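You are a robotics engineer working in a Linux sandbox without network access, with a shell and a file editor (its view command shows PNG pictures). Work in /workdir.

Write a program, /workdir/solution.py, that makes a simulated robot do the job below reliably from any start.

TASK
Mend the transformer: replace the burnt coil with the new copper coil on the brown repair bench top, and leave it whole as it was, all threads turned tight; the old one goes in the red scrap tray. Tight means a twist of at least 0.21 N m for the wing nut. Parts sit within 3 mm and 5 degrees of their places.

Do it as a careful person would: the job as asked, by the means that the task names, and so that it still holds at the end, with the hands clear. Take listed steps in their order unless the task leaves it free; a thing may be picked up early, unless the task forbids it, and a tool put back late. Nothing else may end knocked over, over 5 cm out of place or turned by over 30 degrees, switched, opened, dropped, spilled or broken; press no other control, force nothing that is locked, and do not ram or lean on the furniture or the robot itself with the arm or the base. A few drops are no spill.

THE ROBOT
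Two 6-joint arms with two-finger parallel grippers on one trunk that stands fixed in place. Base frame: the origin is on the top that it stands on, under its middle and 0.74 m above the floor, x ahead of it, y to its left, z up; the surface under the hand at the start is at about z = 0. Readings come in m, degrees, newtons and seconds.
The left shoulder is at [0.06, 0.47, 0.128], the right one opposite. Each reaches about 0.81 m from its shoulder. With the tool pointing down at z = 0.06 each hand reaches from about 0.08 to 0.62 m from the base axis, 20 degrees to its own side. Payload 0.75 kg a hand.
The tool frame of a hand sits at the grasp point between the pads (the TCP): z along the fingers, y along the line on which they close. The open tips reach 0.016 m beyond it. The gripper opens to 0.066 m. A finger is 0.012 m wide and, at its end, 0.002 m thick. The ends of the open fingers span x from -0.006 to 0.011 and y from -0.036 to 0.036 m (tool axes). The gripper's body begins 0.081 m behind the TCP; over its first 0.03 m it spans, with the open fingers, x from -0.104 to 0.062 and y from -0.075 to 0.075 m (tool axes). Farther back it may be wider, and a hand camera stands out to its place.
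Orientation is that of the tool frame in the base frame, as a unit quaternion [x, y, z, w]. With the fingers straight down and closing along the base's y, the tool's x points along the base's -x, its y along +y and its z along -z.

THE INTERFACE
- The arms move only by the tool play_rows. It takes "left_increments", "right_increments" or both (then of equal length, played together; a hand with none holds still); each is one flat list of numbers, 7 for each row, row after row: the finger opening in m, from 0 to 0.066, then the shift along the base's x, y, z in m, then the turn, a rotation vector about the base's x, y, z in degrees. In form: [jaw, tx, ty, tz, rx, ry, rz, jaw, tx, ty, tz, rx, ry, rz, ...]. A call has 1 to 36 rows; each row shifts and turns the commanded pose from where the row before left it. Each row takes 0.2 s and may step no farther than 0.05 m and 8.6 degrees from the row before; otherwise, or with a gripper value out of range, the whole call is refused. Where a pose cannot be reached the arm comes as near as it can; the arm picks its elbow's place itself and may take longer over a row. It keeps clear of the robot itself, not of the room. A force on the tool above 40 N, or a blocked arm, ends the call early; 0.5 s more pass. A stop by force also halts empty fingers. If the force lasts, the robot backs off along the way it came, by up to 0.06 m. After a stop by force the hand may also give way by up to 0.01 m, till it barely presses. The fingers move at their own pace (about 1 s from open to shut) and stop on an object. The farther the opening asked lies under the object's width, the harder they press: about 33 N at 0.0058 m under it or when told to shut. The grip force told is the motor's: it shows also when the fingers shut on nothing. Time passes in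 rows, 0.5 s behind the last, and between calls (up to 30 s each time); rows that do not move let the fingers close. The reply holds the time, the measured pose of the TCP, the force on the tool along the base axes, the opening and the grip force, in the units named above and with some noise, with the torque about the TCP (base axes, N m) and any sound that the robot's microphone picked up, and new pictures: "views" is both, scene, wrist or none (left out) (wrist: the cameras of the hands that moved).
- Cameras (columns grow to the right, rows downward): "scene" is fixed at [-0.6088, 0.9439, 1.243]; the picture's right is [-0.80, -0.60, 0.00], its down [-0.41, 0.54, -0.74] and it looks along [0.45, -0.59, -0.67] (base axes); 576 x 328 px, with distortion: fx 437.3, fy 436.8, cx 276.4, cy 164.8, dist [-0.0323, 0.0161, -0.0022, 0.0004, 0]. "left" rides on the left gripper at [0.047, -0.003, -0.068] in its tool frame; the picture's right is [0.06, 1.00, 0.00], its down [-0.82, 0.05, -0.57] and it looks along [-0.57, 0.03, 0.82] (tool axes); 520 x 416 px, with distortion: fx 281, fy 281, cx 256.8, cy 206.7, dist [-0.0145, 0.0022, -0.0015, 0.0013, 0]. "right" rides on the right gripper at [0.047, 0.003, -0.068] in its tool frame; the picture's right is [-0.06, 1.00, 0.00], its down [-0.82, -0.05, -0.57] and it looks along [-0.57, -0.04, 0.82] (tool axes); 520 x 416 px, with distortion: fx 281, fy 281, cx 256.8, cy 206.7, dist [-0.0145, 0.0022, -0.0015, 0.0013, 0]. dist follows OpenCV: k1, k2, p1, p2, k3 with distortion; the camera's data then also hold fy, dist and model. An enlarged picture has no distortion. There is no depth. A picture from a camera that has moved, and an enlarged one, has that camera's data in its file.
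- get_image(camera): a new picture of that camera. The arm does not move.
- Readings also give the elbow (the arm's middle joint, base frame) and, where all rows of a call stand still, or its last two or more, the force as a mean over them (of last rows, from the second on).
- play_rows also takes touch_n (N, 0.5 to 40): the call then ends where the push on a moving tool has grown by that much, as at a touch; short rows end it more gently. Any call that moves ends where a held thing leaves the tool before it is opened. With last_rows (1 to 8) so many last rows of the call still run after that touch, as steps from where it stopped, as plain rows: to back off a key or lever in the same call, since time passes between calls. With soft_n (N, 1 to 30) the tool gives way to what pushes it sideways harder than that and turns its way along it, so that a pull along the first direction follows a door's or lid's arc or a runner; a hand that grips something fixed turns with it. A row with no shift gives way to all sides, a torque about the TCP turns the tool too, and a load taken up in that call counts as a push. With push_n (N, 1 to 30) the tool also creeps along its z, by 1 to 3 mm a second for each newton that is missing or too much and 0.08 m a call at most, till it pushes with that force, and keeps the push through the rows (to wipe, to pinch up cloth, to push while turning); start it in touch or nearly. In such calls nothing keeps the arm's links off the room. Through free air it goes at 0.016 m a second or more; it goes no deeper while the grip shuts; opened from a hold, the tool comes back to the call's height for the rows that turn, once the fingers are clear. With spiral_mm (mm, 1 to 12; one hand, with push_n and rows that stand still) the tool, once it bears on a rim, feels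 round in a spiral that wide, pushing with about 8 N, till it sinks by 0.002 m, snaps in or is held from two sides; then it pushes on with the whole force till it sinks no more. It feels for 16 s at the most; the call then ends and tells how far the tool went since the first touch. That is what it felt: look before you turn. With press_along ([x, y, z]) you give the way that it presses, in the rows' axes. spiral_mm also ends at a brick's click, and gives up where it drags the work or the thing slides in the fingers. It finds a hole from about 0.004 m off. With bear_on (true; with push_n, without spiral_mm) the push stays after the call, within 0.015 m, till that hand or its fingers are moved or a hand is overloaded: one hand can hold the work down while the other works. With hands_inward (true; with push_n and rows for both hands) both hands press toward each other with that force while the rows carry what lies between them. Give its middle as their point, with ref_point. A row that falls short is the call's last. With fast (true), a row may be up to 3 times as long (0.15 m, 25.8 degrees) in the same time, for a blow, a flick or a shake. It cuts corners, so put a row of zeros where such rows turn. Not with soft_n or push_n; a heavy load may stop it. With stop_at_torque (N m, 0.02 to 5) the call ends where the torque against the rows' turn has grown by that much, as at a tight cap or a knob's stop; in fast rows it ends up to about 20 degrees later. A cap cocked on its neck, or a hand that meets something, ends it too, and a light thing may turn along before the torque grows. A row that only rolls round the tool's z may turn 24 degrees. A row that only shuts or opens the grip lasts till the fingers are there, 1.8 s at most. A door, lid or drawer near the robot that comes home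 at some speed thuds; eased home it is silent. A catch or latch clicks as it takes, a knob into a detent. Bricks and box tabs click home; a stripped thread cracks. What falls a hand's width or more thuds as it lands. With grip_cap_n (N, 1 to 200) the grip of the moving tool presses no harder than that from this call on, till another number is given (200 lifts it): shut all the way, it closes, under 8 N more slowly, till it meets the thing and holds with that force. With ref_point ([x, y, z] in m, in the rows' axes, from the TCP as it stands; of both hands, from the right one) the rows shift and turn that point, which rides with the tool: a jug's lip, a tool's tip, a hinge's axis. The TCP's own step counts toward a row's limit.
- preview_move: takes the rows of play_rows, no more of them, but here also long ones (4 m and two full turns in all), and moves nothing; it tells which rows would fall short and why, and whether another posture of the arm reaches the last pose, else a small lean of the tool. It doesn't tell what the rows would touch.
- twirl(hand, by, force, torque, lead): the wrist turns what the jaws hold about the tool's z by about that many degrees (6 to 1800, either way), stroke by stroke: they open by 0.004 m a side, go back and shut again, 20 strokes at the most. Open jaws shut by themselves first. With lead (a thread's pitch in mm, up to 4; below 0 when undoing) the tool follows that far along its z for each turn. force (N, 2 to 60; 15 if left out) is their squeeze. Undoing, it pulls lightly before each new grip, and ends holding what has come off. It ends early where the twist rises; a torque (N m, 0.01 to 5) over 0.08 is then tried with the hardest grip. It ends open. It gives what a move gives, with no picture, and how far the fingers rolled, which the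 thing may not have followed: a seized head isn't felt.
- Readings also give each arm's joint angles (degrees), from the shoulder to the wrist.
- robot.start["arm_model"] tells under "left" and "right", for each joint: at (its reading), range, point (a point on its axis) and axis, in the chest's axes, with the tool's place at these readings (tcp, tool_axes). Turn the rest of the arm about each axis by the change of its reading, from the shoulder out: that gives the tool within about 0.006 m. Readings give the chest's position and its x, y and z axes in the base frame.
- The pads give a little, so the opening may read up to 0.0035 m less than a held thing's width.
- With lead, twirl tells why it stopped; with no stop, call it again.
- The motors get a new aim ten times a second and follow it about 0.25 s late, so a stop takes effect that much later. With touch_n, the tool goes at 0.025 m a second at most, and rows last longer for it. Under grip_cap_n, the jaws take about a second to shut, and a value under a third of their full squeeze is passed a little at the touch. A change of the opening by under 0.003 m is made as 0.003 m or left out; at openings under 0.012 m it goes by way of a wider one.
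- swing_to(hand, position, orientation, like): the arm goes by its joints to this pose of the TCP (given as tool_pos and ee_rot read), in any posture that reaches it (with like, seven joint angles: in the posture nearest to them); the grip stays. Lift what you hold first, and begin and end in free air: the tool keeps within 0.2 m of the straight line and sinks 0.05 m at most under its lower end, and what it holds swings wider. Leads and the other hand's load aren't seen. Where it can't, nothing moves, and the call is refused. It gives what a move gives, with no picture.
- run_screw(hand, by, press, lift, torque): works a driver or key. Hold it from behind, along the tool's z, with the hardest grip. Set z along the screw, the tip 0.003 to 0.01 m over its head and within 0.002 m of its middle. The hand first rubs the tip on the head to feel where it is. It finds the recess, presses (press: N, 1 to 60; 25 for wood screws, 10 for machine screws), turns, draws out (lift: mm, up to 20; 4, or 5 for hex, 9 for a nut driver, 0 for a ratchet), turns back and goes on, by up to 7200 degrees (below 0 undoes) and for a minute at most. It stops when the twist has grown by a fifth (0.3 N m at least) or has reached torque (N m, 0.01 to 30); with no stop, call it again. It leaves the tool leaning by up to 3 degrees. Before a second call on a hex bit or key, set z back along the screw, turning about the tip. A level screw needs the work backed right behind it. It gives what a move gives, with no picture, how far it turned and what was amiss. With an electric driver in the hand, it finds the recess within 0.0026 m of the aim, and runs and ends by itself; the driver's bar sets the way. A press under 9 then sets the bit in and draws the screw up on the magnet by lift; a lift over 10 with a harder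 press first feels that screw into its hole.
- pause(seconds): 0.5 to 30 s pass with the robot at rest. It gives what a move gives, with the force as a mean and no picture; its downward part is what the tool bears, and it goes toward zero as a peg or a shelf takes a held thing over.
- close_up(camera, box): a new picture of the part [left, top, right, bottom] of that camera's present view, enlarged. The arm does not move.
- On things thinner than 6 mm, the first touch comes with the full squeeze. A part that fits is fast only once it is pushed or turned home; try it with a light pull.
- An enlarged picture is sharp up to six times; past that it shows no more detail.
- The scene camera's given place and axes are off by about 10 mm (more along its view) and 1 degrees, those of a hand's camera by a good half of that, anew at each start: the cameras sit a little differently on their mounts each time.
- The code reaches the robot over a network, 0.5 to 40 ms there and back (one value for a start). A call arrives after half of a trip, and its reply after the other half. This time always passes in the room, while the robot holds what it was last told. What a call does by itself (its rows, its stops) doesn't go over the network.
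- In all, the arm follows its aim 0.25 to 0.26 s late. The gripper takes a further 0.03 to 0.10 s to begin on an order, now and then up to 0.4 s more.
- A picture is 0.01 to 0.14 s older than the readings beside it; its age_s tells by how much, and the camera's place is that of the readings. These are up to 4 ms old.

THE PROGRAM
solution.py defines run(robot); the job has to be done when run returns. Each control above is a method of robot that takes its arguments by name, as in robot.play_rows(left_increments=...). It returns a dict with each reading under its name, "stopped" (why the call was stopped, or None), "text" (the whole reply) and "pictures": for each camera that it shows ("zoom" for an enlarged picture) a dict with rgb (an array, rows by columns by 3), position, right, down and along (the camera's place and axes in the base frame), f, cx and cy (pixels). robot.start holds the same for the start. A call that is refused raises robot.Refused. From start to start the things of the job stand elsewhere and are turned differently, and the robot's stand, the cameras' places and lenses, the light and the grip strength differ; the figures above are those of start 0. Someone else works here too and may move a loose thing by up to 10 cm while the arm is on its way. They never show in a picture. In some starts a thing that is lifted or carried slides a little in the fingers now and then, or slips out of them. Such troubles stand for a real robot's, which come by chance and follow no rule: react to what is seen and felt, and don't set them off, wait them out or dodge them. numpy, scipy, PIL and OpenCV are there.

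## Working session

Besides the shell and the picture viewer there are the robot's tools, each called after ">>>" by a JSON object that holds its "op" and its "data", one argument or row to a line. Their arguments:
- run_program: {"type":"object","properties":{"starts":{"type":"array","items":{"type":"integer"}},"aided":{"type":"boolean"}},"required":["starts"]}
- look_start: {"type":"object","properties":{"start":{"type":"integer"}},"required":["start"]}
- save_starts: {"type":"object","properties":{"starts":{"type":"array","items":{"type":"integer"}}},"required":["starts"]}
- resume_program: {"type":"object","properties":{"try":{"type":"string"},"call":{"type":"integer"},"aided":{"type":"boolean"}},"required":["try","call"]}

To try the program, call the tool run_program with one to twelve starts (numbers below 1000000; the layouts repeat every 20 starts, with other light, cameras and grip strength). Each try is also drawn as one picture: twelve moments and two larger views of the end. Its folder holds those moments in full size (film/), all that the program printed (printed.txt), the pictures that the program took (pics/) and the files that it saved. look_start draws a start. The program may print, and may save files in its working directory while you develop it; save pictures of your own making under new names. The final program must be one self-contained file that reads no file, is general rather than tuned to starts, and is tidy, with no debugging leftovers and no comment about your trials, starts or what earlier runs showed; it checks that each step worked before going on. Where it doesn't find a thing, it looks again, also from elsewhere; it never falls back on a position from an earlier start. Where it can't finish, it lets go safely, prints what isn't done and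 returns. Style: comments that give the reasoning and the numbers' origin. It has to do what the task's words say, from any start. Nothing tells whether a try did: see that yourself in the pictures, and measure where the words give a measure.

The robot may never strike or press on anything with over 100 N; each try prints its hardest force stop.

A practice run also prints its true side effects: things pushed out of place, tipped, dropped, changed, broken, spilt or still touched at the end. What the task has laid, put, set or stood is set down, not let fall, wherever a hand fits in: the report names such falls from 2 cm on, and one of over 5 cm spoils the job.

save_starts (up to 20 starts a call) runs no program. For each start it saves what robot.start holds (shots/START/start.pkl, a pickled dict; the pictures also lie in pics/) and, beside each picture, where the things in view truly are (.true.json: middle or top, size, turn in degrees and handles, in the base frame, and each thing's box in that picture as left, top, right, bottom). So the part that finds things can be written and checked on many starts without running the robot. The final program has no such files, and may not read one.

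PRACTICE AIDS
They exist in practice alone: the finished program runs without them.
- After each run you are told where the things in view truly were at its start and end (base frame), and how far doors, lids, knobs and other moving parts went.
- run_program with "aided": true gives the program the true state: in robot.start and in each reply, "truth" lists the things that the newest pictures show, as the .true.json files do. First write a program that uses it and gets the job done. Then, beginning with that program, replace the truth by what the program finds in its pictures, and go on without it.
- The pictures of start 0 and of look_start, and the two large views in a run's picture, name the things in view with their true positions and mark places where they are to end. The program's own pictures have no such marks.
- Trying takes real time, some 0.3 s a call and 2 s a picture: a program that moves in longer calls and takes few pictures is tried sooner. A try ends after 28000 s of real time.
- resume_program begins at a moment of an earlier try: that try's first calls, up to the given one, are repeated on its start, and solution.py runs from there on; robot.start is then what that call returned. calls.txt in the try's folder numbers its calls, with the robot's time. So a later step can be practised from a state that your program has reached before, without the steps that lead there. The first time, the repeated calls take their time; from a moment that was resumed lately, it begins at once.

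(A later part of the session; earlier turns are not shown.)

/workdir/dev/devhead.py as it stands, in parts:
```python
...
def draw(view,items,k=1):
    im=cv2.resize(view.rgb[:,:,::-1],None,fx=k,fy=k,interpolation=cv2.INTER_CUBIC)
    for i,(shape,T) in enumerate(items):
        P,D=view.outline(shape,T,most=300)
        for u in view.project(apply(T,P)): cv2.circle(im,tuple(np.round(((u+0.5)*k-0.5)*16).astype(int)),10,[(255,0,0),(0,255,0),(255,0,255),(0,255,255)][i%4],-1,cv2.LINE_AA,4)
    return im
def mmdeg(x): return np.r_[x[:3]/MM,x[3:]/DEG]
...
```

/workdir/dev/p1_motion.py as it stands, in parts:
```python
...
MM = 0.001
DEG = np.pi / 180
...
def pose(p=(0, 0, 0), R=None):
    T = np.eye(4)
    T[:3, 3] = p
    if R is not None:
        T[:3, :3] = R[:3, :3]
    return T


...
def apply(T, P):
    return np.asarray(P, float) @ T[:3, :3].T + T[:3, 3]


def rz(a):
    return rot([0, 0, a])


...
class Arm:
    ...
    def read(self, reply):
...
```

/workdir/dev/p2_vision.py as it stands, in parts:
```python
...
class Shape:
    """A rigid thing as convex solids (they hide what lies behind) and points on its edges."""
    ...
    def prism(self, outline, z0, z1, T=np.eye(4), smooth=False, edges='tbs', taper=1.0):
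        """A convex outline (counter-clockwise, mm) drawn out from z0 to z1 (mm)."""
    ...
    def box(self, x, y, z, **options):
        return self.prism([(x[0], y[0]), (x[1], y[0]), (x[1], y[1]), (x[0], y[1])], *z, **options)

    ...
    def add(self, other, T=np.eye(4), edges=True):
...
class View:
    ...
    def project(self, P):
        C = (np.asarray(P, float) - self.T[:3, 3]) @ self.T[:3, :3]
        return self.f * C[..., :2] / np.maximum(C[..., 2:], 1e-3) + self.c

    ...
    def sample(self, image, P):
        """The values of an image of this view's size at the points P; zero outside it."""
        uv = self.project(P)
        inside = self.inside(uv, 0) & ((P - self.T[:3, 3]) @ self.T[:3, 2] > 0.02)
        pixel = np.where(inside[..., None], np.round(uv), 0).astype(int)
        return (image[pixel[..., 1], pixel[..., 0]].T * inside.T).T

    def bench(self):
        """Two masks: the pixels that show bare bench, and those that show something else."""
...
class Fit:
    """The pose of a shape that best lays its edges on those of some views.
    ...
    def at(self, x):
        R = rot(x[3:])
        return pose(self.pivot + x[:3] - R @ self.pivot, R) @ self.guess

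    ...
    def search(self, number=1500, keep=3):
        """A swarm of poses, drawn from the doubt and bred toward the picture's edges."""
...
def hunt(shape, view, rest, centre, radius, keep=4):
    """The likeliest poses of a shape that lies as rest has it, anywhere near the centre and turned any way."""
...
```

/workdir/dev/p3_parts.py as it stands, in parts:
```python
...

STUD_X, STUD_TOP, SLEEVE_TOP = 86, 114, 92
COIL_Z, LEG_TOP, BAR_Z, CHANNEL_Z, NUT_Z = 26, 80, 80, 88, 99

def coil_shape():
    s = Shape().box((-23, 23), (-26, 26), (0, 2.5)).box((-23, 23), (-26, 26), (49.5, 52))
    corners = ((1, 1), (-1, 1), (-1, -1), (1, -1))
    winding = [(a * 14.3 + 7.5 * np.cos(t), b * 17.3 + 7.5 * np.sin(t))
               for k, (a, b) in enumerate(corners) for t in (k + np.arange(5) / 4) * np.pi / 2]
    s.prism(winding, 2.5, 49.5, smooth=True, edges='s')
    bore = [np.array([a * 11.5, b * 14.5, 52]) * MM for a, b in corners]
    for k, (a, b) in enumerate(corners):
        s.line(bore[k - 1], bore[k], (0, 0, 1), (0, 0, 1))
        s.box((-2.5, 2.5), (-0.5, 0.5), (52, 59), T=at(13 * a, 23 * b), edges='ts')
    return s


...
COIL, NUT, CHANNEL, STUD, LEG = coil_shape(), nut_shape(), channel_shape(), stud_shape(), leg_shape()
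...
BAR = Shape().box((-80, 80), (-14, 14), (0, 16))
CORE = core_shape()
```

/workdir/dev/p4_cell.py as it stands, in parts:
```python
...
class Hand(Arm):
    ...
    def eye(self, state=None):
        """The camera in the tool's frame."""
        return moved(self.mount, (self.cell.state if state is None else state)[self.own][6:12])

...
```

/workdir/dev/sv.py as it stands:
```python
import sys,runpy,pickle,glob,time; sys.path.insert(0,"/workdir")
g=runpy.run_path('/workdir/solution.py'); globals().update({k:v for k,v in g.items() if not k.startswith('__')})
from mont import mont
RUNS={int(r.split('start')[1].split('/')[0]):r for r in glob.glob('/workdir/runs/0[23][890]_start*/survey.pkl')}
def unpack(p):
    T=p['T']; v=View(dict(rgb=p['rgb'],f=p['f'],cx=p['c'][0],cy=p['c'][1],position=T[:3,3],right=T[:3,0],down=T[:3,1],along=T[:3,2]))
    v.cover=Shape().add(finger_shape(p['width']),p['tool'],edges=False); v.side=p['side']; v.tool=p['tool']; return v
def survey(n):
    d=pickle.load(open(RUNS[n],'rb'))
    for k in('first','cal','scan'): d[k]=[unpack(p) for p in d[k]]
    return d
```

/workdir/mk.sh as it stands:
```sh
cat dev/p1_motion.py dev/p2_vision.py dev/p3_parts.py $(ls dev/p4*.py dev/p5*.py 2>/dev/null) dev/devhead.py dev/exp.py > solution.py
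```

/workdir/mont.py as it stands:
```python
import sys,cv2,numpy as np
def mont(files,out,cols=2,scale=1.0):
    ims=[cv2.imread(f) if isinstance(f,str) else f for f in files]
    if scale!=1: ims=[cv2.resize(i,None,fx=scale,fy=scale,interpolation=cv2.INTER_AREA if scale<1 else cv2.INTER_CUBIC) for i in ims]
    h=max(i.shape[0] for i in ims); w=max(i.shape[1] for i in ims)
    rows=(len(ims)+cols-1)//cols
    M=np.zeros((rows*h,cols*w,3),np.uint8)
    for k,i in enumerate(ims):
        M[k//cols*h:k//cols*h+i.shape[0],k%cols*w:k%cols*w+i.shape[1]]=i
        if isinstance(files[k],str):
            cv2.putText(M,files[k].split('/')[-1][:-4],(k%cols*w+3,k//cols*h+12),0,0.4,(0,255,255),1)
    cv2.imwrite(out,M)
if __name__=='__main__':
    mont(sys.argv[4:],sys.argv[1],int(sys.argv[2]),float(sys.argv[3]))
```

View /tmp/m.png

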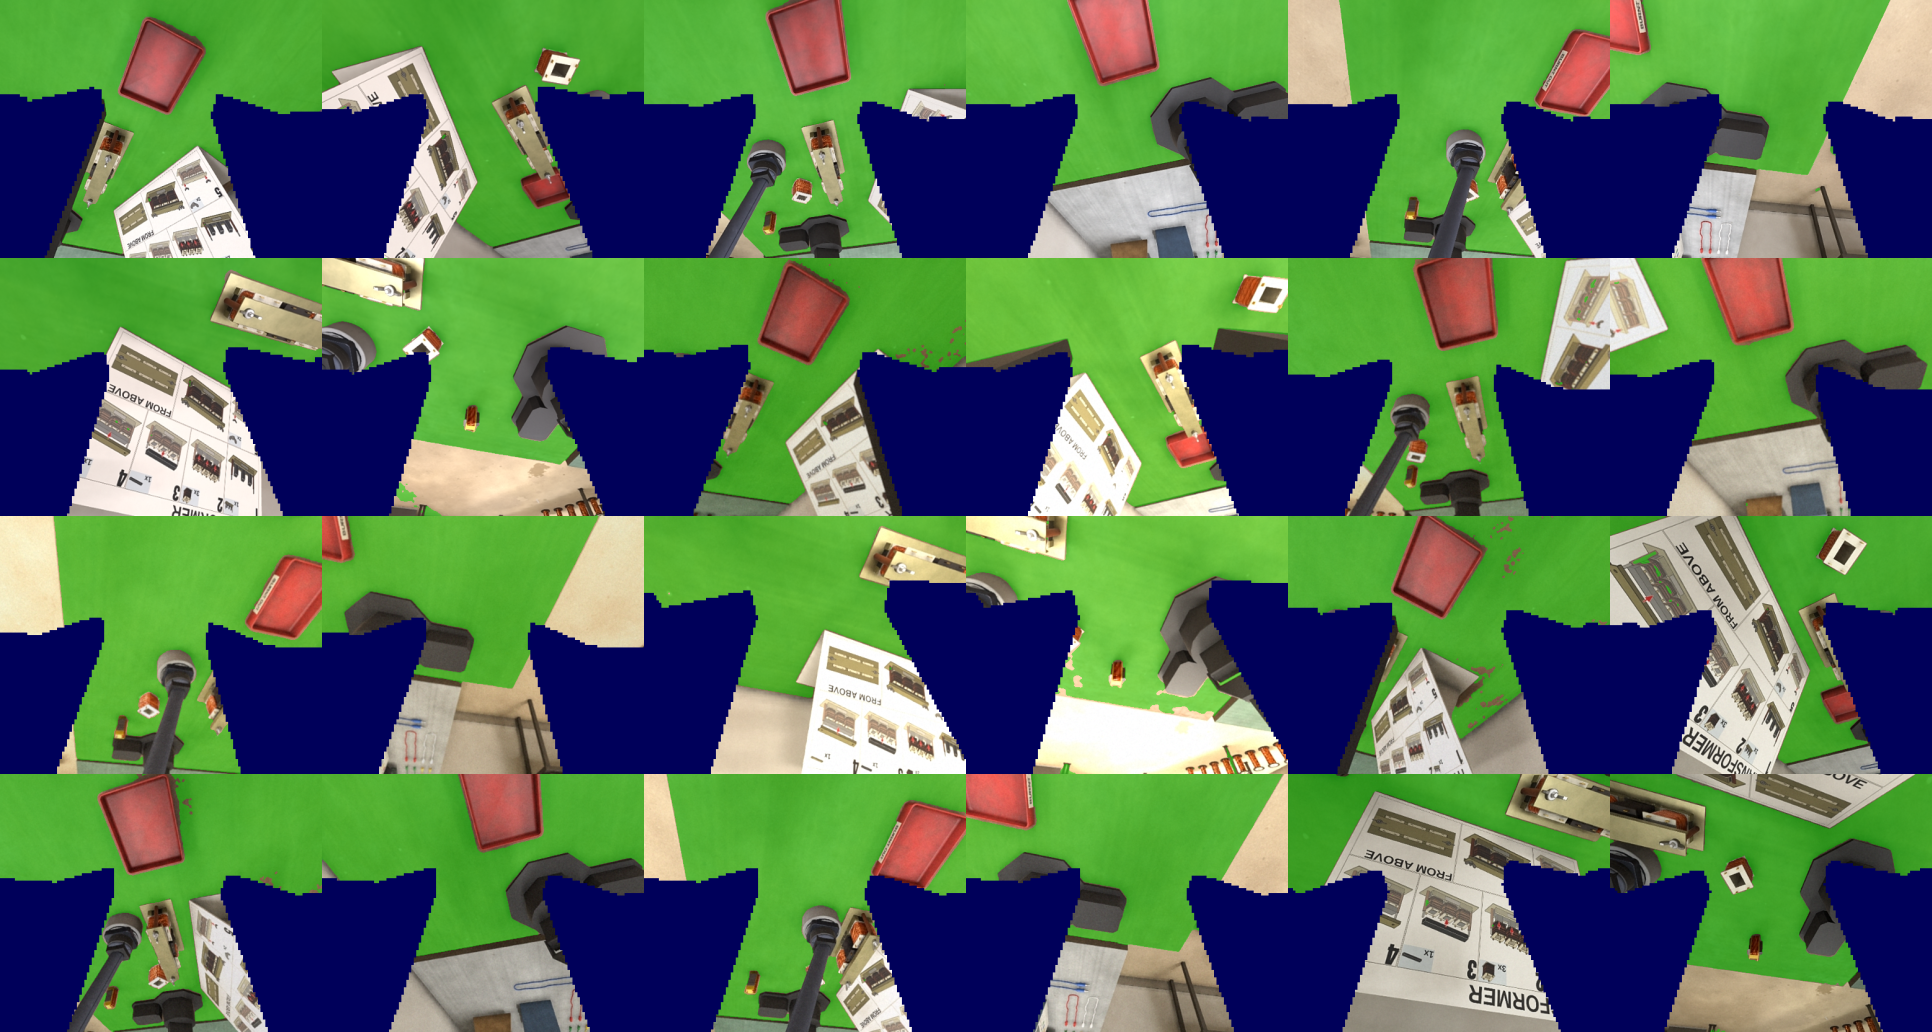

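```bash
cd /workdir && cat > dev/b3.py <<'EOF'
from sv import *
A=Shape().add(CORE).add(COIL,at(0,0,COIL_Z)).add(BAR,at(0,0,BAR_Z)).add(CHANNEL,at(0,0,CHANNEL_Z))
SK=Shape().box((-100,100),(-42,42),(0,4.5),edges='t').box((-80,80),(-26,26),(4.5,78),edges='').box((-100,100),(-17.5,17.5),(88,99),edges='t')
ims=[]
for n in map(int,sys.argv[1:]):
    d=survey(n); c=d['truth']['clamp channel']['centre']
    for v in d['first']:
        t=time.time(); cands=hunt(SK,v,np.eye(4),(0.2,0),0.3); t1=time.time()
        out=[]
        for T in cands:
            f=Fit(A,[v],T,[8*MM,8*MM,15*MM,4*DEG,4*DEG,5*DEG],apply(T,[0,0,0.06])).search()
            out.append((f.match,f.count,np.linalg.norm(f.T[:2,3]-c[:2])/MM,f.T))
        print(n,v.side[0],'%.1f %.1f'%(t1-t,time.time()-t1),*['| %.2f n%d %.0fmm'%o[:3] for o in out])
        ims.append(draw(v,[(A,max(out,key=lambda o:o[0])[3])]))
mont(ims,'/tmp/m.png',8,0.45)
EOF
cd dev && python3 b3.py $(seq 0 19)
```

```text
0 l 4.1 1.1 | 0.72 n411 16mm | 0.53 n410 44mm | 0.38 n500 162mm | 0.30 n269 204mm
0 r 4.0 1.1 | 0.75 n401 32mm | 0.47 n421 92mm | 0.49 n492 222mm | 0.45 n489 226mm
1 l 3.1 1.2 | 0.70 n463 28mm | 0.35 n498 231mm | 0.43 n503 80mm | 0.69 n456 28mm
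1 r 3.2 1.2 | 0.70 n458 14mm | 0.34 n494 213mm | 0.58 n460 46mm | 0.41 n497 259mm
2 l 3.7 1.0 | 0.69 n373 20mm | 0.37 n443 152mm | 0.40 n437 95mm | 0.53 n391 60mm
2 r 3.6 1.1 | 0.69 n435 9mm | 0.48 n441 61mm | 0.33 n388 228mm | 0.33 n354 301mm
3 l 4.0 1.2 | 0.71 n444 24mm | 0.54 n461 71mm | 0.29 n484 317mm | 0.43 n502 288mm
3 r 3.5 1.1 | 0.73 n438 11mm | 0.50 n441 49mm | 0.47 n481 262mm | 0.27 n494 263mm
4 l 3.2 1.1 | 0.36 n506 187mm | 0.33 n475 314mm | 0.43 n512 215mm | 0.36 n231 108mm
4 r 2.9 1.1 | 0.76 n354 17mm | 0.52 n452 223mm | 0.52 n463 215mm | 0.24 n448 411mm
5 l 3.3 1.3 | 0.63 n495 41mm | 0.34 n519 261mm | 0.34 n519 221mm | 0.41 n471 29mm
5 r 3.3 1.3 | 0.70 n496 19mm | 0.52 n499 57mm | 0.35 n502 241mm | 0.34 n457 188mm
6 l 3.8 1.2 | 0.66 n315 23mm | 0.50 n374 40mm | 0.38 n506 225mm | 0.36 n492 177mm
6 r 4.2 1.3 | 0.68 n440 26mm | 0.54 n468 74mm | 0.38 n511 332mm | 0.40 n488 240mm
7 l 4.2 1.3 | 0.72 n488 14mm | 0.42 n497 203mm | 0.33 n498 258mm | 0.36 n507 193mm
7 r 4.2 1.3 | 0.66 n489 14mm | 0.35 n472 248mm | 0.31 n502 266mm | 0.32 n496 289mm
8 l 4.0 1.1 | 0.58 n432 16mm | 0.33 n459 351mm | 0.41 n298 303mm | 0.41 n464 79mm
8 r 4.3 1.2 | 0.69 n389 14mm | 0.45 n442 84mm | 0.49 n408 49mm | 0.22 n501 292mm
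9 l 4.2 1.2 | 0.37 n461 253mm | 0.41 n483 273mm | 0.40 n444 268mm | 0.31 n497 304mm
9 r 4.1 1.1 | 0.78 n365 22mm | 0.34 n484 384mm | 0.37 n493 319mm | 0.35 n502 381mm
10 l 4.4 1.3 | 0.70 n463 21mm | 0.25 n500 179mm | 0.31 n506 263mm | 0.49 n468 63mm
10 r 5.0 1.2 | 0.63 n434 21mm | 0.44 n465 222mm | 0.29 n488 209mm | 0.31 n409 296mm
11 l 5.0 1.2 | 0.38 n513 235mm | 0.37 n494 132mm | 0.65 n264 39mm | 0.36 n495 169mm
11 r 4.7 1.2 | 0.73 n434 2mm | 0.48 n478 219mm | 0.43 n449 186mm | 0.42 n491 173mm
12 l 3.2 1.2 | 0.74 n454 30mm | 0.39 n376 266mm | 0.37 n490 128mm | 0.36 n497 192mm
12 r 3.5 1.3 | 0.66 n457 24mm | 0.55 n489 112mm | 0.39 n488 252mm | 0.36 n449 193mm
13 l 4.6 1.2 | 0.68 n426 7mm | 0.35 n501 299mm | 0.44 n252 338mm | 0.32 n495 313mm
13 r 4.4 1.1 | 0.71 n316 28mm | 0.50 n365 61mm | 0.34 n494 244mm | 0.40 n479 269mm
14 l 3.4 1.2 | 0.65 n463 9mm | 0.38 n508 156mm | 0.38 n504 149mm | 0.37 n511 155mm
14 r 3.0 1.2 | 0.64 n457 19mm | 0.47 n464 74mm | 0.31 n470 230mm | 0.39 n362 218mm
15 l 4.0 1.1 | 0.29 n524 349mm | 0.36 n492 218mm | 0.36 n498 210mm | 0.53 n228 12mm
15 r 4.2 1.1 | 0.32 n485 245mm | 0.43 n482 254mm | 0.37 n409 319mm | 0.33 n491 268mm
16 l 3.5 1.1 | 0.69 n338 22mm | 0.43 n234 69mm | 0.33 n496 289mm | 0.38 n508 204mm
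16 r 3.9 1.1 | 0.43 n485 229mm | 0.33 n475 240mm | 0.50 n478 184mm | 0.36 n460 288mm
17 l 2.9 1.2 | 0.70 n483 34mm | 0.38 n497 265mm | 0.40 n500 274mm | 0.43 n448 250mm
17 r 3.4 1.2 | 0.70 n475 5mm | 0.41 n494 273mm | 0.48 n494 64mm | 0.35 n497 232mm
18 l 3.6 1.2 | 0.66 n496 25mm | 0.39 n497 216mm | 0.33 n497 266mm | 0.37 n472 272mm
18 r 2.8 1.2 | 0.68 n482 9mm | 0.32 n493 260mm | 0.47 n490 28mm | 0.26 n498 308mm
19 l 3.9 1.1 | 0.34 n462 177mm | 0.29 n472 248mm | 0.32 n415 43mm | 0.32 n429 63mm
19 r 4.9 1.1 | 0.47 n487 302mm | 0.35 n474 212mm | 0.45 n463 49mm | 0.43 n488 261mm
```

```bash
cd /workdir && cat > dev/b4.py <<'EOF'
from sv import *
def rounded(x,y,r,n=4):
    return [(a*(x-r)+r*np.cos(t),b*(y-r)+r*np.sin(t)) for k,(a,b) in enumerate(((1,1),(-1,1),(-1,-1),(1,-1))) for t in (k+np.arange(n+1)/n)*np.pi/2]
TR=Shape().prism(rounded(75,60,8),0,30,smooth=True)
ims=[]
for n,k in((2,2),(2,5),(7,2),(7,4)):
    d=survey(n); t=d['truth']['red scrap tray']; print(t)
    v=d['scan'][k]; T=pose([*t['centre'][:2],0],rz(t['yaw']*DEG))
    f=Fit(TR,[v],T,[8*MM,8*MM,5*MM,2*DEG,2*DEG,3*DEG]).search(); print(f.match,mmdeg(f.x))
    im=draw(v,[(TR,f.T)],4); u=(v.project(f.T[:3,3])*4).astype(int); im=cv2.copyMakeBorder(im,400,400,400,400,0); ims.append(im[u[1]:u[1]+800,u[0]:u[0]+800])
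mont(ims,'/tmp/m.png',2)
EOF
cd dev && python3 b4.py
```

```text
{'name': 'red scrap tray', 'centre': [0.185, 0.235, 0.015], 'size': [0.15, 0.12, 0.03], 'yaw': -90.0, 'tilt': 0, 'foot_top_z': [0.0, 0.03]}
0.923971502026749 [  3.44  -0.5  -11.36   3.29  -0.47  -0.35]
{'name': 'red scrap tray', 'centre': [0.185, 0.235, 0.015], 'size': [0.15, 0.12, 0.03], 'yaw': -90.0, 'tilt': 0, 'foot_top_z': [0.0, 0.03]}
0.8169419045181897 [ 8.08 -2.25 -5.93 -0.54  1.54 -0.61]
{'name': 'red scrap tray', 'centre': [0.235, 0.235, 0.015], 'size': [0.15, 0.12, 0.03], 'yaw': -90.0, 'tilt': 0, 'foot_top_z': [0.0, 0.03]}
0.8849109367111182 [ -0.8    2.96 -11.08   1.53  -2.76   0.64]
{'name': 'red scrap tray', 'centre': [0.235, 0.235, 0.015], 'size': [0.15, 0.12, 0.03], 'yaw': -90.0, 'tilt': 0, 'foot_top_z': [0.0, 0.03]}
0.8361257106704693 [  9.61  -0.5  -10.7   -0.46  -2.26   0.34]
```

View /tmp/m.png

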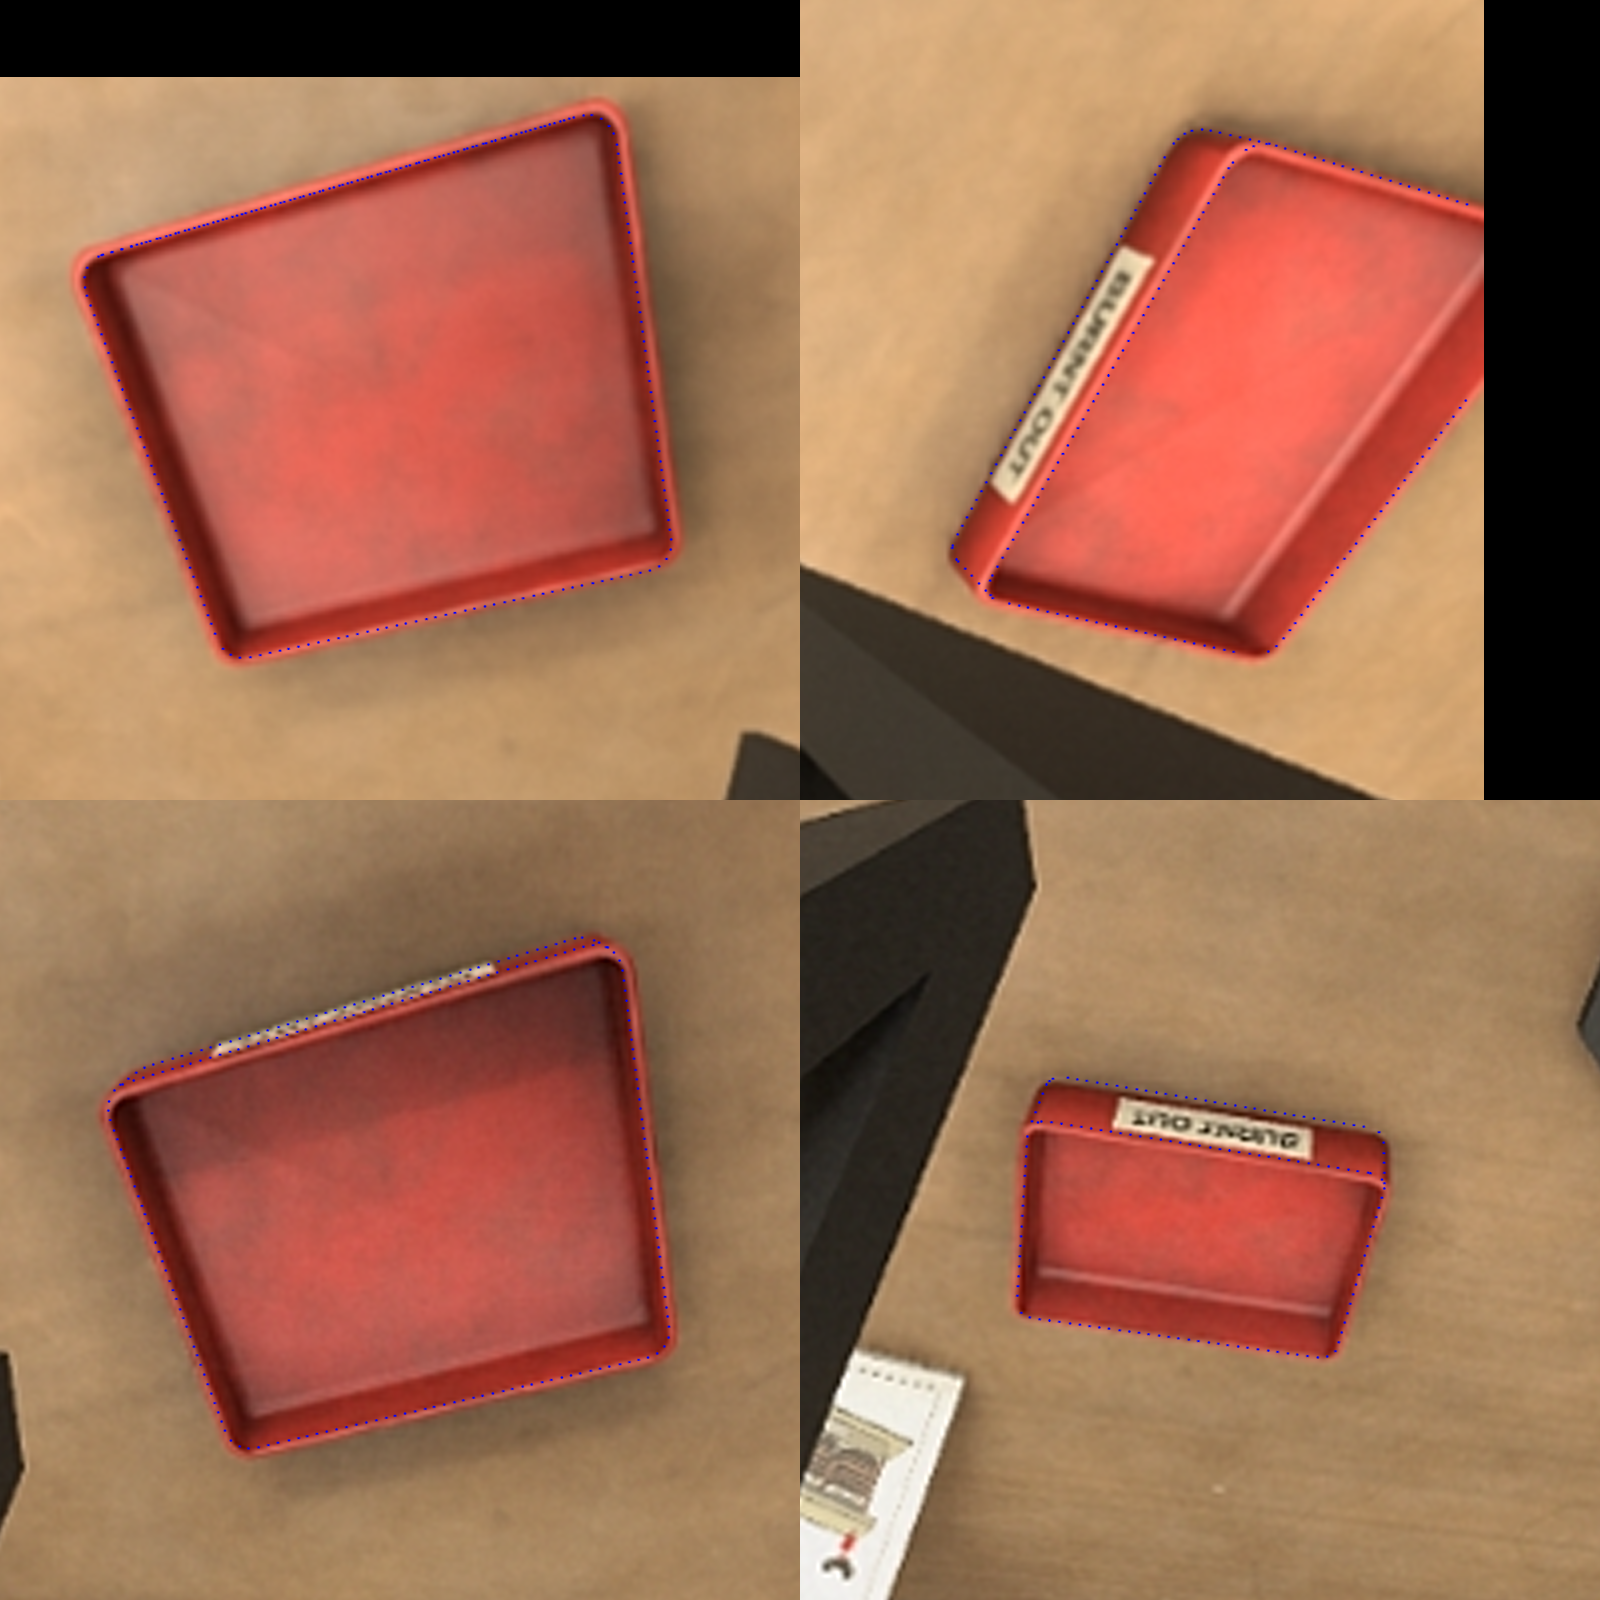

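```bash
cd /workdir && python3 - <<'EOF'
s=open('dev/p3_parts.py').read()
s=s.replace('''def coil_shape():
    s = Shape().box((-23, 23), (-26, 26), (0, 2.5)).box((-23, 23), (-26, 26), (49.5, 52))
    corners = ((1, 1), (-1, 1), (-1, -1), (1, -1))
    winding = [(a * 14.3 + 7.5 * np.cos(t), b * 17.3 + 7.5 * np.sin(t))
               for k, (a, b) in enumerate(corners) for t in (k + np.arange(5) / 4) * np.pi / 2]
    s.prism(winding, 2.5, 49.5, smooth=True, edges='s')
    bore = [np.array([a * 11.5, b * 14.5, 52]) * MM for a, b in corners]
    for k, (a, b) in enumerate(corners):
''','''def rounded(x, y, radius):
    """The outline of a rectangle with these half sides and round corners."""
    return [(a * (x - radius) + radius * np.cos(t), b * (y - radius) + radius * np.sin(t))
            for k, (a, b) in enumerate(CORNERS) for t in (k + np.arange(5) / 4) * np.pi / 2]


def coil_shape():
    s = Shape().box((-23, 23), (-26, 26), (0, 2.5)).box((-23, 23), (-26, 26), (49.5, 52))
    s.prism(rounded(21.8, 24.8, 7.5), 2.5, 49.5, smooth=True, edges='s')
    bore = [np.array([a * 11.5, b * 14.5, 52]) * MM for a, b in CORNERS]
    for k, (a, b) in enumerate(CORNERS):
''')
s=s.replace('''STUD_X, STUD_TOP''','''CORNERS = (1, 1), (-1, 1), (-1, -1), (1, -1)
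STUD_X, STUD_TOP''',1)
s+='''TRAY = Shape().prism(rounded(75, 60, 9), 0, 30, smooth=True).prism(rounded(72, 57, 6), 4, 30, edges='t')
'''
open('dev/p3_parts.py','w').write(s)
EOF
sh mk.sh; cat > dev/b5.py <<'EOF'
from sv import *
for n in map(int,sys.argv[1:]):
    d=survey(n)
    for name,shape in (('copper coil',COIL),('red scrap tray',TRAY)):
        c=d['truth'][name]['centre']; res=[]; t=time.time()
        for v in d['scan']:
            for T in hunt(shape,v,np.eye(4),v.T[:3,3],0.3,keep=2):
                f=Fit(shape,[v],T,[6*MM,6*MM,6*MM,1.5*DEG,1.5*DEG,6*DEG]).search(600,2)
                res.append((f.match,f.count,np.linalg.norm(f.T[:2,3]-c[:2])/MM))
        res.sort(reverse=True)
        print(n,name[:6],'%.0fs'%(time.time()-t),'true',*['%.2f/%d/%.0f'%r for r in res if r[2]<25][:5],' false',*['%.2f/%d/%.0f'%r for r in res if r[2]>=25][:4],flush=True)
EOF
cd dev && (OMP_NUM_THREADS=1 python3 b5.py $(seq 0 9) > /tmp/a.txt & OMP_NUM_THREADS=1 python3 b5.py $(seq 10 19) > /tmp/b.txt; wait; cat /tmp/a.txt /tmp/b.txt)
```

```text
0 copper 10s true 0.89/202/8 0.87/178/10 0.85/206/7 0.83/231/5 0.71/194/23  false 0.59/284/290 0.56/198/170 0.56/162/252 0.55/275/256
0 red sc 21s true 0.85/269/9 0.78/366/10 0.77/203/13 0.77/204/14 0.69/244/10  false 0.67/245/527 0.64/302/538 0.57/267/353 0.55/227/31
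1 copper 12s true 0.91/200/4 0.89/156/4 0.89/247/2 0.88/217/3 0.70/233/6  false 0.65/201/314 0.65/174/305 0.63/199/307 0.57/192/313
1 red sc 24s true 0.80/448/9 0.72/352/10 0.56/431/18 0.44/340/17 0.38/260/25  false 0.60/240/833 0.55/330/387 0.53/340/831 0.50/315/390
2 copper 11s true 0.90/252/2 0.87/216/2 0.84/287/4 0.84/248/7 0.83/192/13  false 0.60/158/327 0.57/155/359 0.55/208/270 0.52/160/316
2 red sc 20s true 0.83/266/1 0.80/423/1 0.72/315/2 0.70/327/5 0.69/255/3  false 0.57/222/303 0.57/310/753 0.56/308/335 0.55/274/369
3 copper 10s true 0.88/177/5 0.87/206/5 0.84/190/1 0.67/190/10 0.65/181/12  false 0.60/158/227 0.59/173/190 0.58/221/220 0.56/187/147
3 red sc 20s true 0.81/270/4 0.80/370/5 0.79/310/9 0.74/324/3 0.73/273/2  false 0.64/227/350 0.62/282/526 0.60/289/537 0.57/229/304
4 copper 11s true 0.88/250/5 0.88/243/4 0.87/279/7 0.87/214/5 0.85/181/5  false 0.61/175/255 0.59/173/252 0.57/231/117 0.56/170/262
4 red sc 22s true 0.83/184/2 0.79/298/3 0.72/192/1 0.71/410/3 0.67/202/22  false 0.61/228/338 0.60/257/686 0.58/309/687 0.53/435/466
5 copper 11s true 0.81/150/7 0.64/156/6  false 0.56/260/327 0.56/259/323 0.54/232/172 0.52/233/170
5 red sc 22s true 0.77/426/10 0.76/406/10 0.70/221/7 0.68/234/11 0.49/422/9  false 0.56/258/361 0.52/303/834 0.52/308/818 0.51/301/816
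6 copper 11s true 0.85/245/7 0.85/177/5 0.85/183/2 0.83/147/5 0.80/183/6  false 0.56/141/193 0.56/167/230 0.55/177/144 0.53/165/211
6 red sc 21s true 0.80/397/9 0.76/347/9 0.73/279/8 0.71/259/11 0.63/254/17  false 0.56/267/797 0.54/286/309 0.51/186/299 0.50/297/311
7 copper 11s true 0.89/228/2 0.85/298/8 0.84/225/4 0.83/265/3 0.81/183/6  false 0.64/211/333 0.63/230/330 0.59/168/332 0.58/162/354
7 red sc 20s true 0.86/323/5 0.83/402/5 0.78/249/14 0.47/384/20  false 0.61/249/381 0.60/249/766 0.56/370/26 0.56/222/476
8 copper 10s true 0.82/271/3 0.81/137/3 0.76/198/4 0.68/136/10 0.64/251/8  false 0.56/158/298 0.54/182/223 0.54/249/258 0.53/213/226
8 red sc 19s true 0.79/274/12 0.77/417/10 0.72/304/10 0.66/250/11 0.66/310/11  false 0.60/229/334 0.54/253/751 0.54/263/349 0.52/299/770
9 copper 11s true 0.90/215/4 0.90/281/3 0.87/231/3 0.71/274/7 0.68/223/5  false 0.63/210/359 0.60/187/527 0.59/164/266 0.58/174/372
9 red sc 22s true 0.80/295/3 0.72/196/6 0.69/376/3 0.69/428/2 0.66/314/7  false 0.64/232/342 0.59/311/691 0.59/269/693 0.54/300/395
10 copper 11s true 0.83/235/5 0.83/197/4 0.82/189/11 0.64/206/11 0.61/188/18  false 0.57/160/190 0.56/164/157 0.51/244/160 0.50/270/167
10 red sc 22s true 0.78/431/6 0.76/268/8 0.69/303/7 0.67/250/8 0.57/286/7  false 0.62/239/339 0.61/241/747 0.57/290/363 0.57/310/335
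11 copper 11s true 0.91/255/8 0.90/259/4 0.86/203/6 0.72/193/17 0.69/239/16  false 0.57/159/249 0.55/159/283 0.54/166/408 0.54/171/204
11 red sc 21s true 0.82/280/15 0.80/416/16 0.69/243/16 0.69/268/17 0.53/320/9  false 0.60/313/490 0.59/251/746 0.59/244/336 0.56/259/535
12 copper 11s true 0.83/164/9 0.82/229/4 0.81/196/3 0.70/212/15 0.65/162/1  false 0.68/145/241 0.59/212/326 0.58/210/331 0.52/160/246
12 red sc 19s true 0.75/356/9 0.75/375/12  false 0.63/219/884 0.63/230/359 0.58/266/893 0.56/347/26
13 copper 10s true 0.85/241/4 0.84/220/5 0.83/204/5 0.80/196/2 0.69/219/11  false 0.60/151/211 0.57/145/214 0.55/167/258 0.55/272/220
13 red sc 19s true 0.77/263/6 0.75/422/4 0.73/286/10 0.70/308/5 0.67/247/6  false 0.61/242/339 0.60/261/336 0.57/310/362 0.56/347/513
14 copper 10s true 0.84/272/5 0.82/291/8 0.81/211/7 0.63/269/5  false 0.59/178/283 0.57/186/407 0.56/186/422 0.56/215/264
14 red sc 19s true 0.72/333/1 0.71/295/3 0.71/352/2 0.42/335/20 0.35/369/22  false 0.58/242/421 0.54/270/788 0.54/314/417 0.54/249/434
15 copper 11s true 0.89/262/3 0.85/239/4 0.84/240/2 0.84/280/6 0.84/155/4  false 0.58/298/280 0.57/176/287 0.52/143/263 0.52/276/251
15 red sc 19s true 0.75/249/3 0.72/256/1 0.69/285/4 0.67/400/2 0.67/360/3  false 0.58/245/307 0.58/240/752 0.56/264/581 0.54/319/534
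16 copper 11s true 0.89/200/2 0.89/257/3 0.88/177/3 0.87/163/7 0.87/247/5  false 0.67/205/251 0.61/190/256 0.60/168/107 0.58/170/261
16 red sc 21s true 0.80/278/3 0.71/236/2 0.71/414/4 0.69/252/3 0.68/378/2  false 0.59/264/690 0.57/377/387 0.54/309/348 0.54/291/341
17 copper 11s true 0.91/269/2 0.86/282/5 0.86/214/5 0.85/152/5 0.80/211/7  false 0.64/165/264 0.62/223/239 0.59/235/227 0.53/179/117
17 red sc 20s true 0.86/196/1 0.83/334/0 0.81/284/4 0.79/387/0  false 0.59/259/378 0.57/315/769 0.55/337/374 0.52/357/25
18 copper 10s true 0.88/224/4 0.85/262/4 0.83/233/3 0.82/193/1 0.81/255/2  false 0.67/163/327 0.55/157/404 0.55/154/319 0.49/176/402
18 red sc 18s true 0.84/233/7 0.77/449/9 0.75/420/6 0.64/224/18  false 0.67/181/492 0.60/242/719 0.59/476/28 0.57/298/718
19 copper 12s true 0.89/218/3 0.88/245/5 0.88/211/3 0.87/248/2 0.72/207/15  false 0.65/142/255 0.62/180/264 0.59/193/321 0.57/321/268
19 red sc 24s true 0.78/250/4 0.78/243/3 0.76/366/1 0.73/381/1 0.71/271/2  false 0.64/218/309 0.59/261/322 0.58/365/387 0.58/261/735
```

```bash
cd /workdir && cat > dev/b6.py <<'EOF'
from sv import *
P=np.stack(np.meshgrid(np.arange(-0.35,0.55,0.01),np.arange(-0.55,0.55,0.01),np.arange(0,0.3,0.01),indexing='ij'),-1)
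ims=[]
for n in map(int,sys.argv[1:]):
    d=survey(n); solid=np.ones(P.shape[:3],bool)
    for v in d['scan']+d['cal']:
        solid&=~(v.sample(cv2.erode(np.uint8(v.bench()[0]),np.ones((7,7))),P)>0)
    H=np.cumprod(solid,2).sum(2)
    im=cv2.applyColorMap(np.uint8(H*8.5),cv2.COLORMAP_TURBO); im[H==0]=255
    im=cv2.resize(im[::-1,::-1],None,fx=4,fy=4,interpolation=cv2.INTER_NEAREST)
    for k,t in d['truth'].items():
        T=pose([*t['centre'][:2],0],rz(t['yaw']*DEG)); q=apply(T,[[a*t['size'][0]/2,b*t['size'][1]/2,0] for a,b in CORNERS])
        cv2.polylines(im,[np.int32(np.c_[(0.545-q[:,1])*400,(0.545-q[:,0])*400])],True,(0,0,0))
    cv2.putText(im,str(n),(5,20),0,0.7,(255,255,255),2); ims.append(im)
mont(ims,'/tmp/m.png',4)
EOF
cd dev && python3 b6.py 0 1 2 4 5 7 9 10 11 12 14 19
```

```text
(no output)
```

View /tmp/m.png

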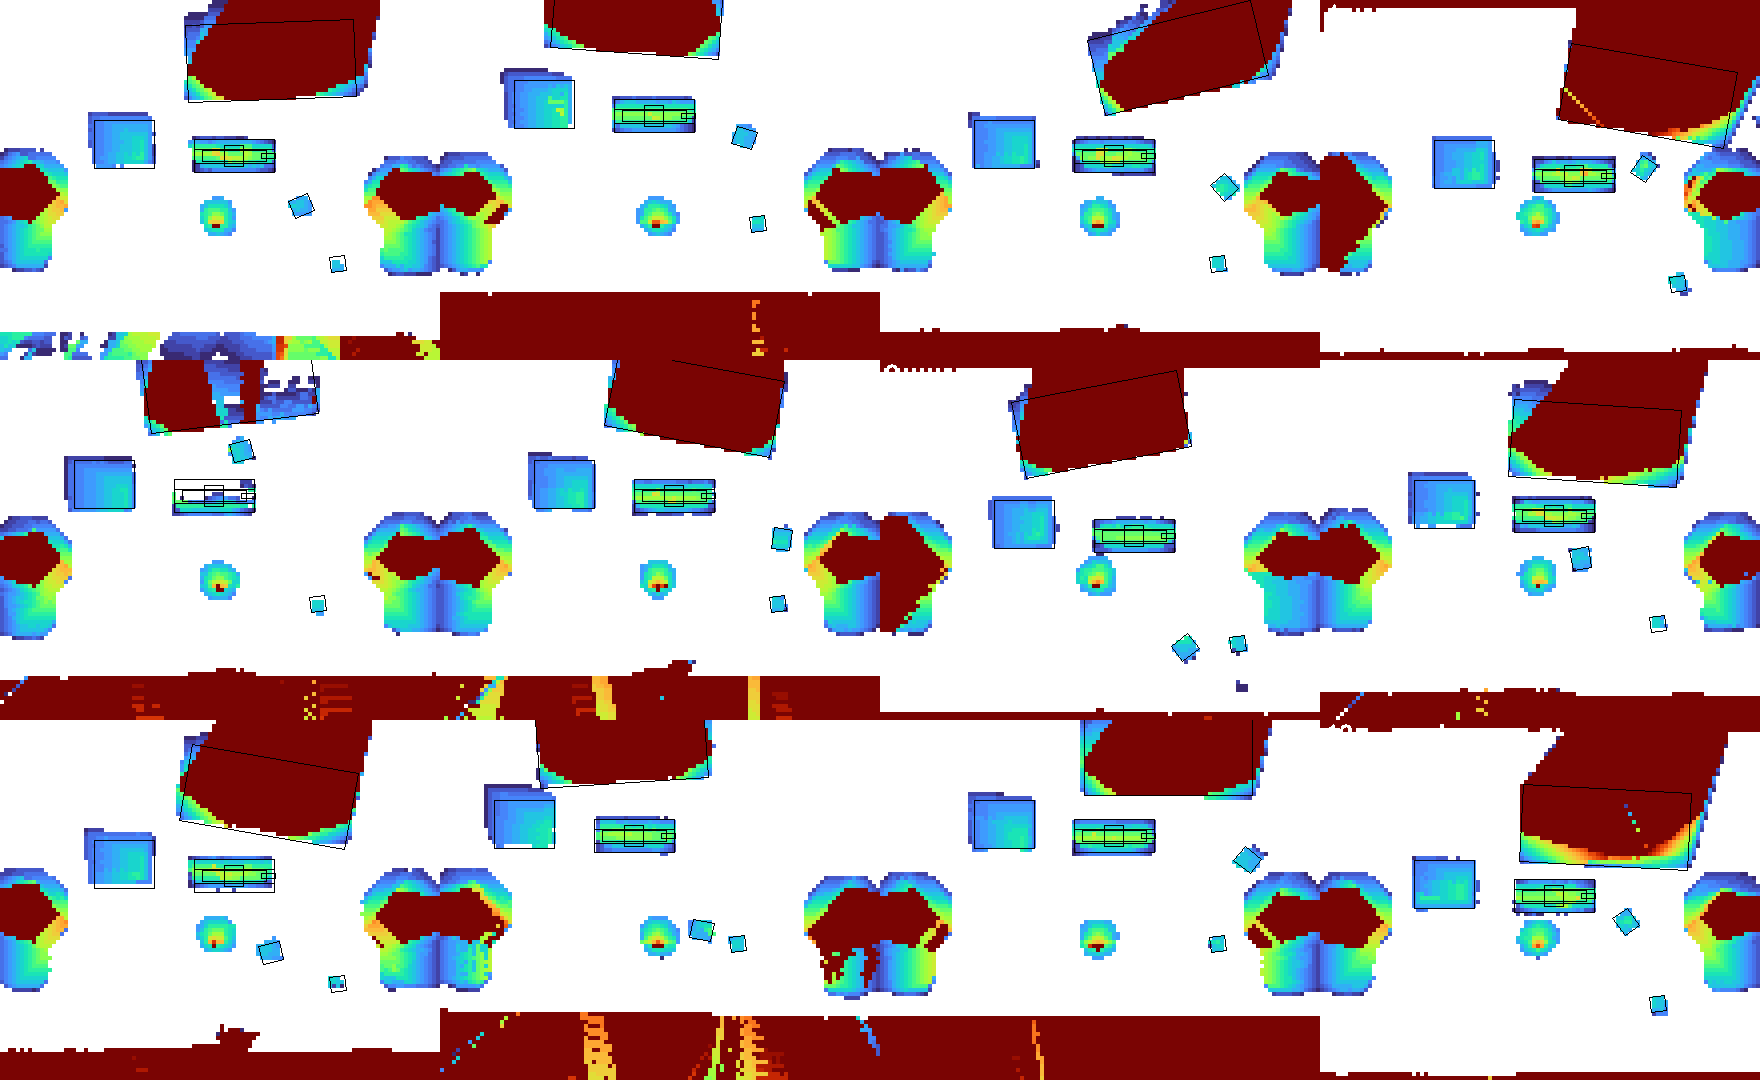

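```bash
cd /workdir && cat > dev/b2.py <<'EOF'
from sv import *
ims=[]
for n,ks in ((0,(4,5,6,7,12,13,14,15)),(5,(8,9,10,11,18,19,20,21))):
    d=survey(n)
    for k in ks:
        v=(d['scan']+d['cal'])[k]
        bare,other=v.bench(); im=v.rgb[:,:,::-1].copy(); im[bare]=im[bare]*0.5+np.array([0,110,0]); im[~bare&~other]=(90,0,0); ims.append(im)
mont(ims,'/tmp/m.png',4,0.7)
EOF
cd dev && python3 b2.py
```

```text
(no output)
```

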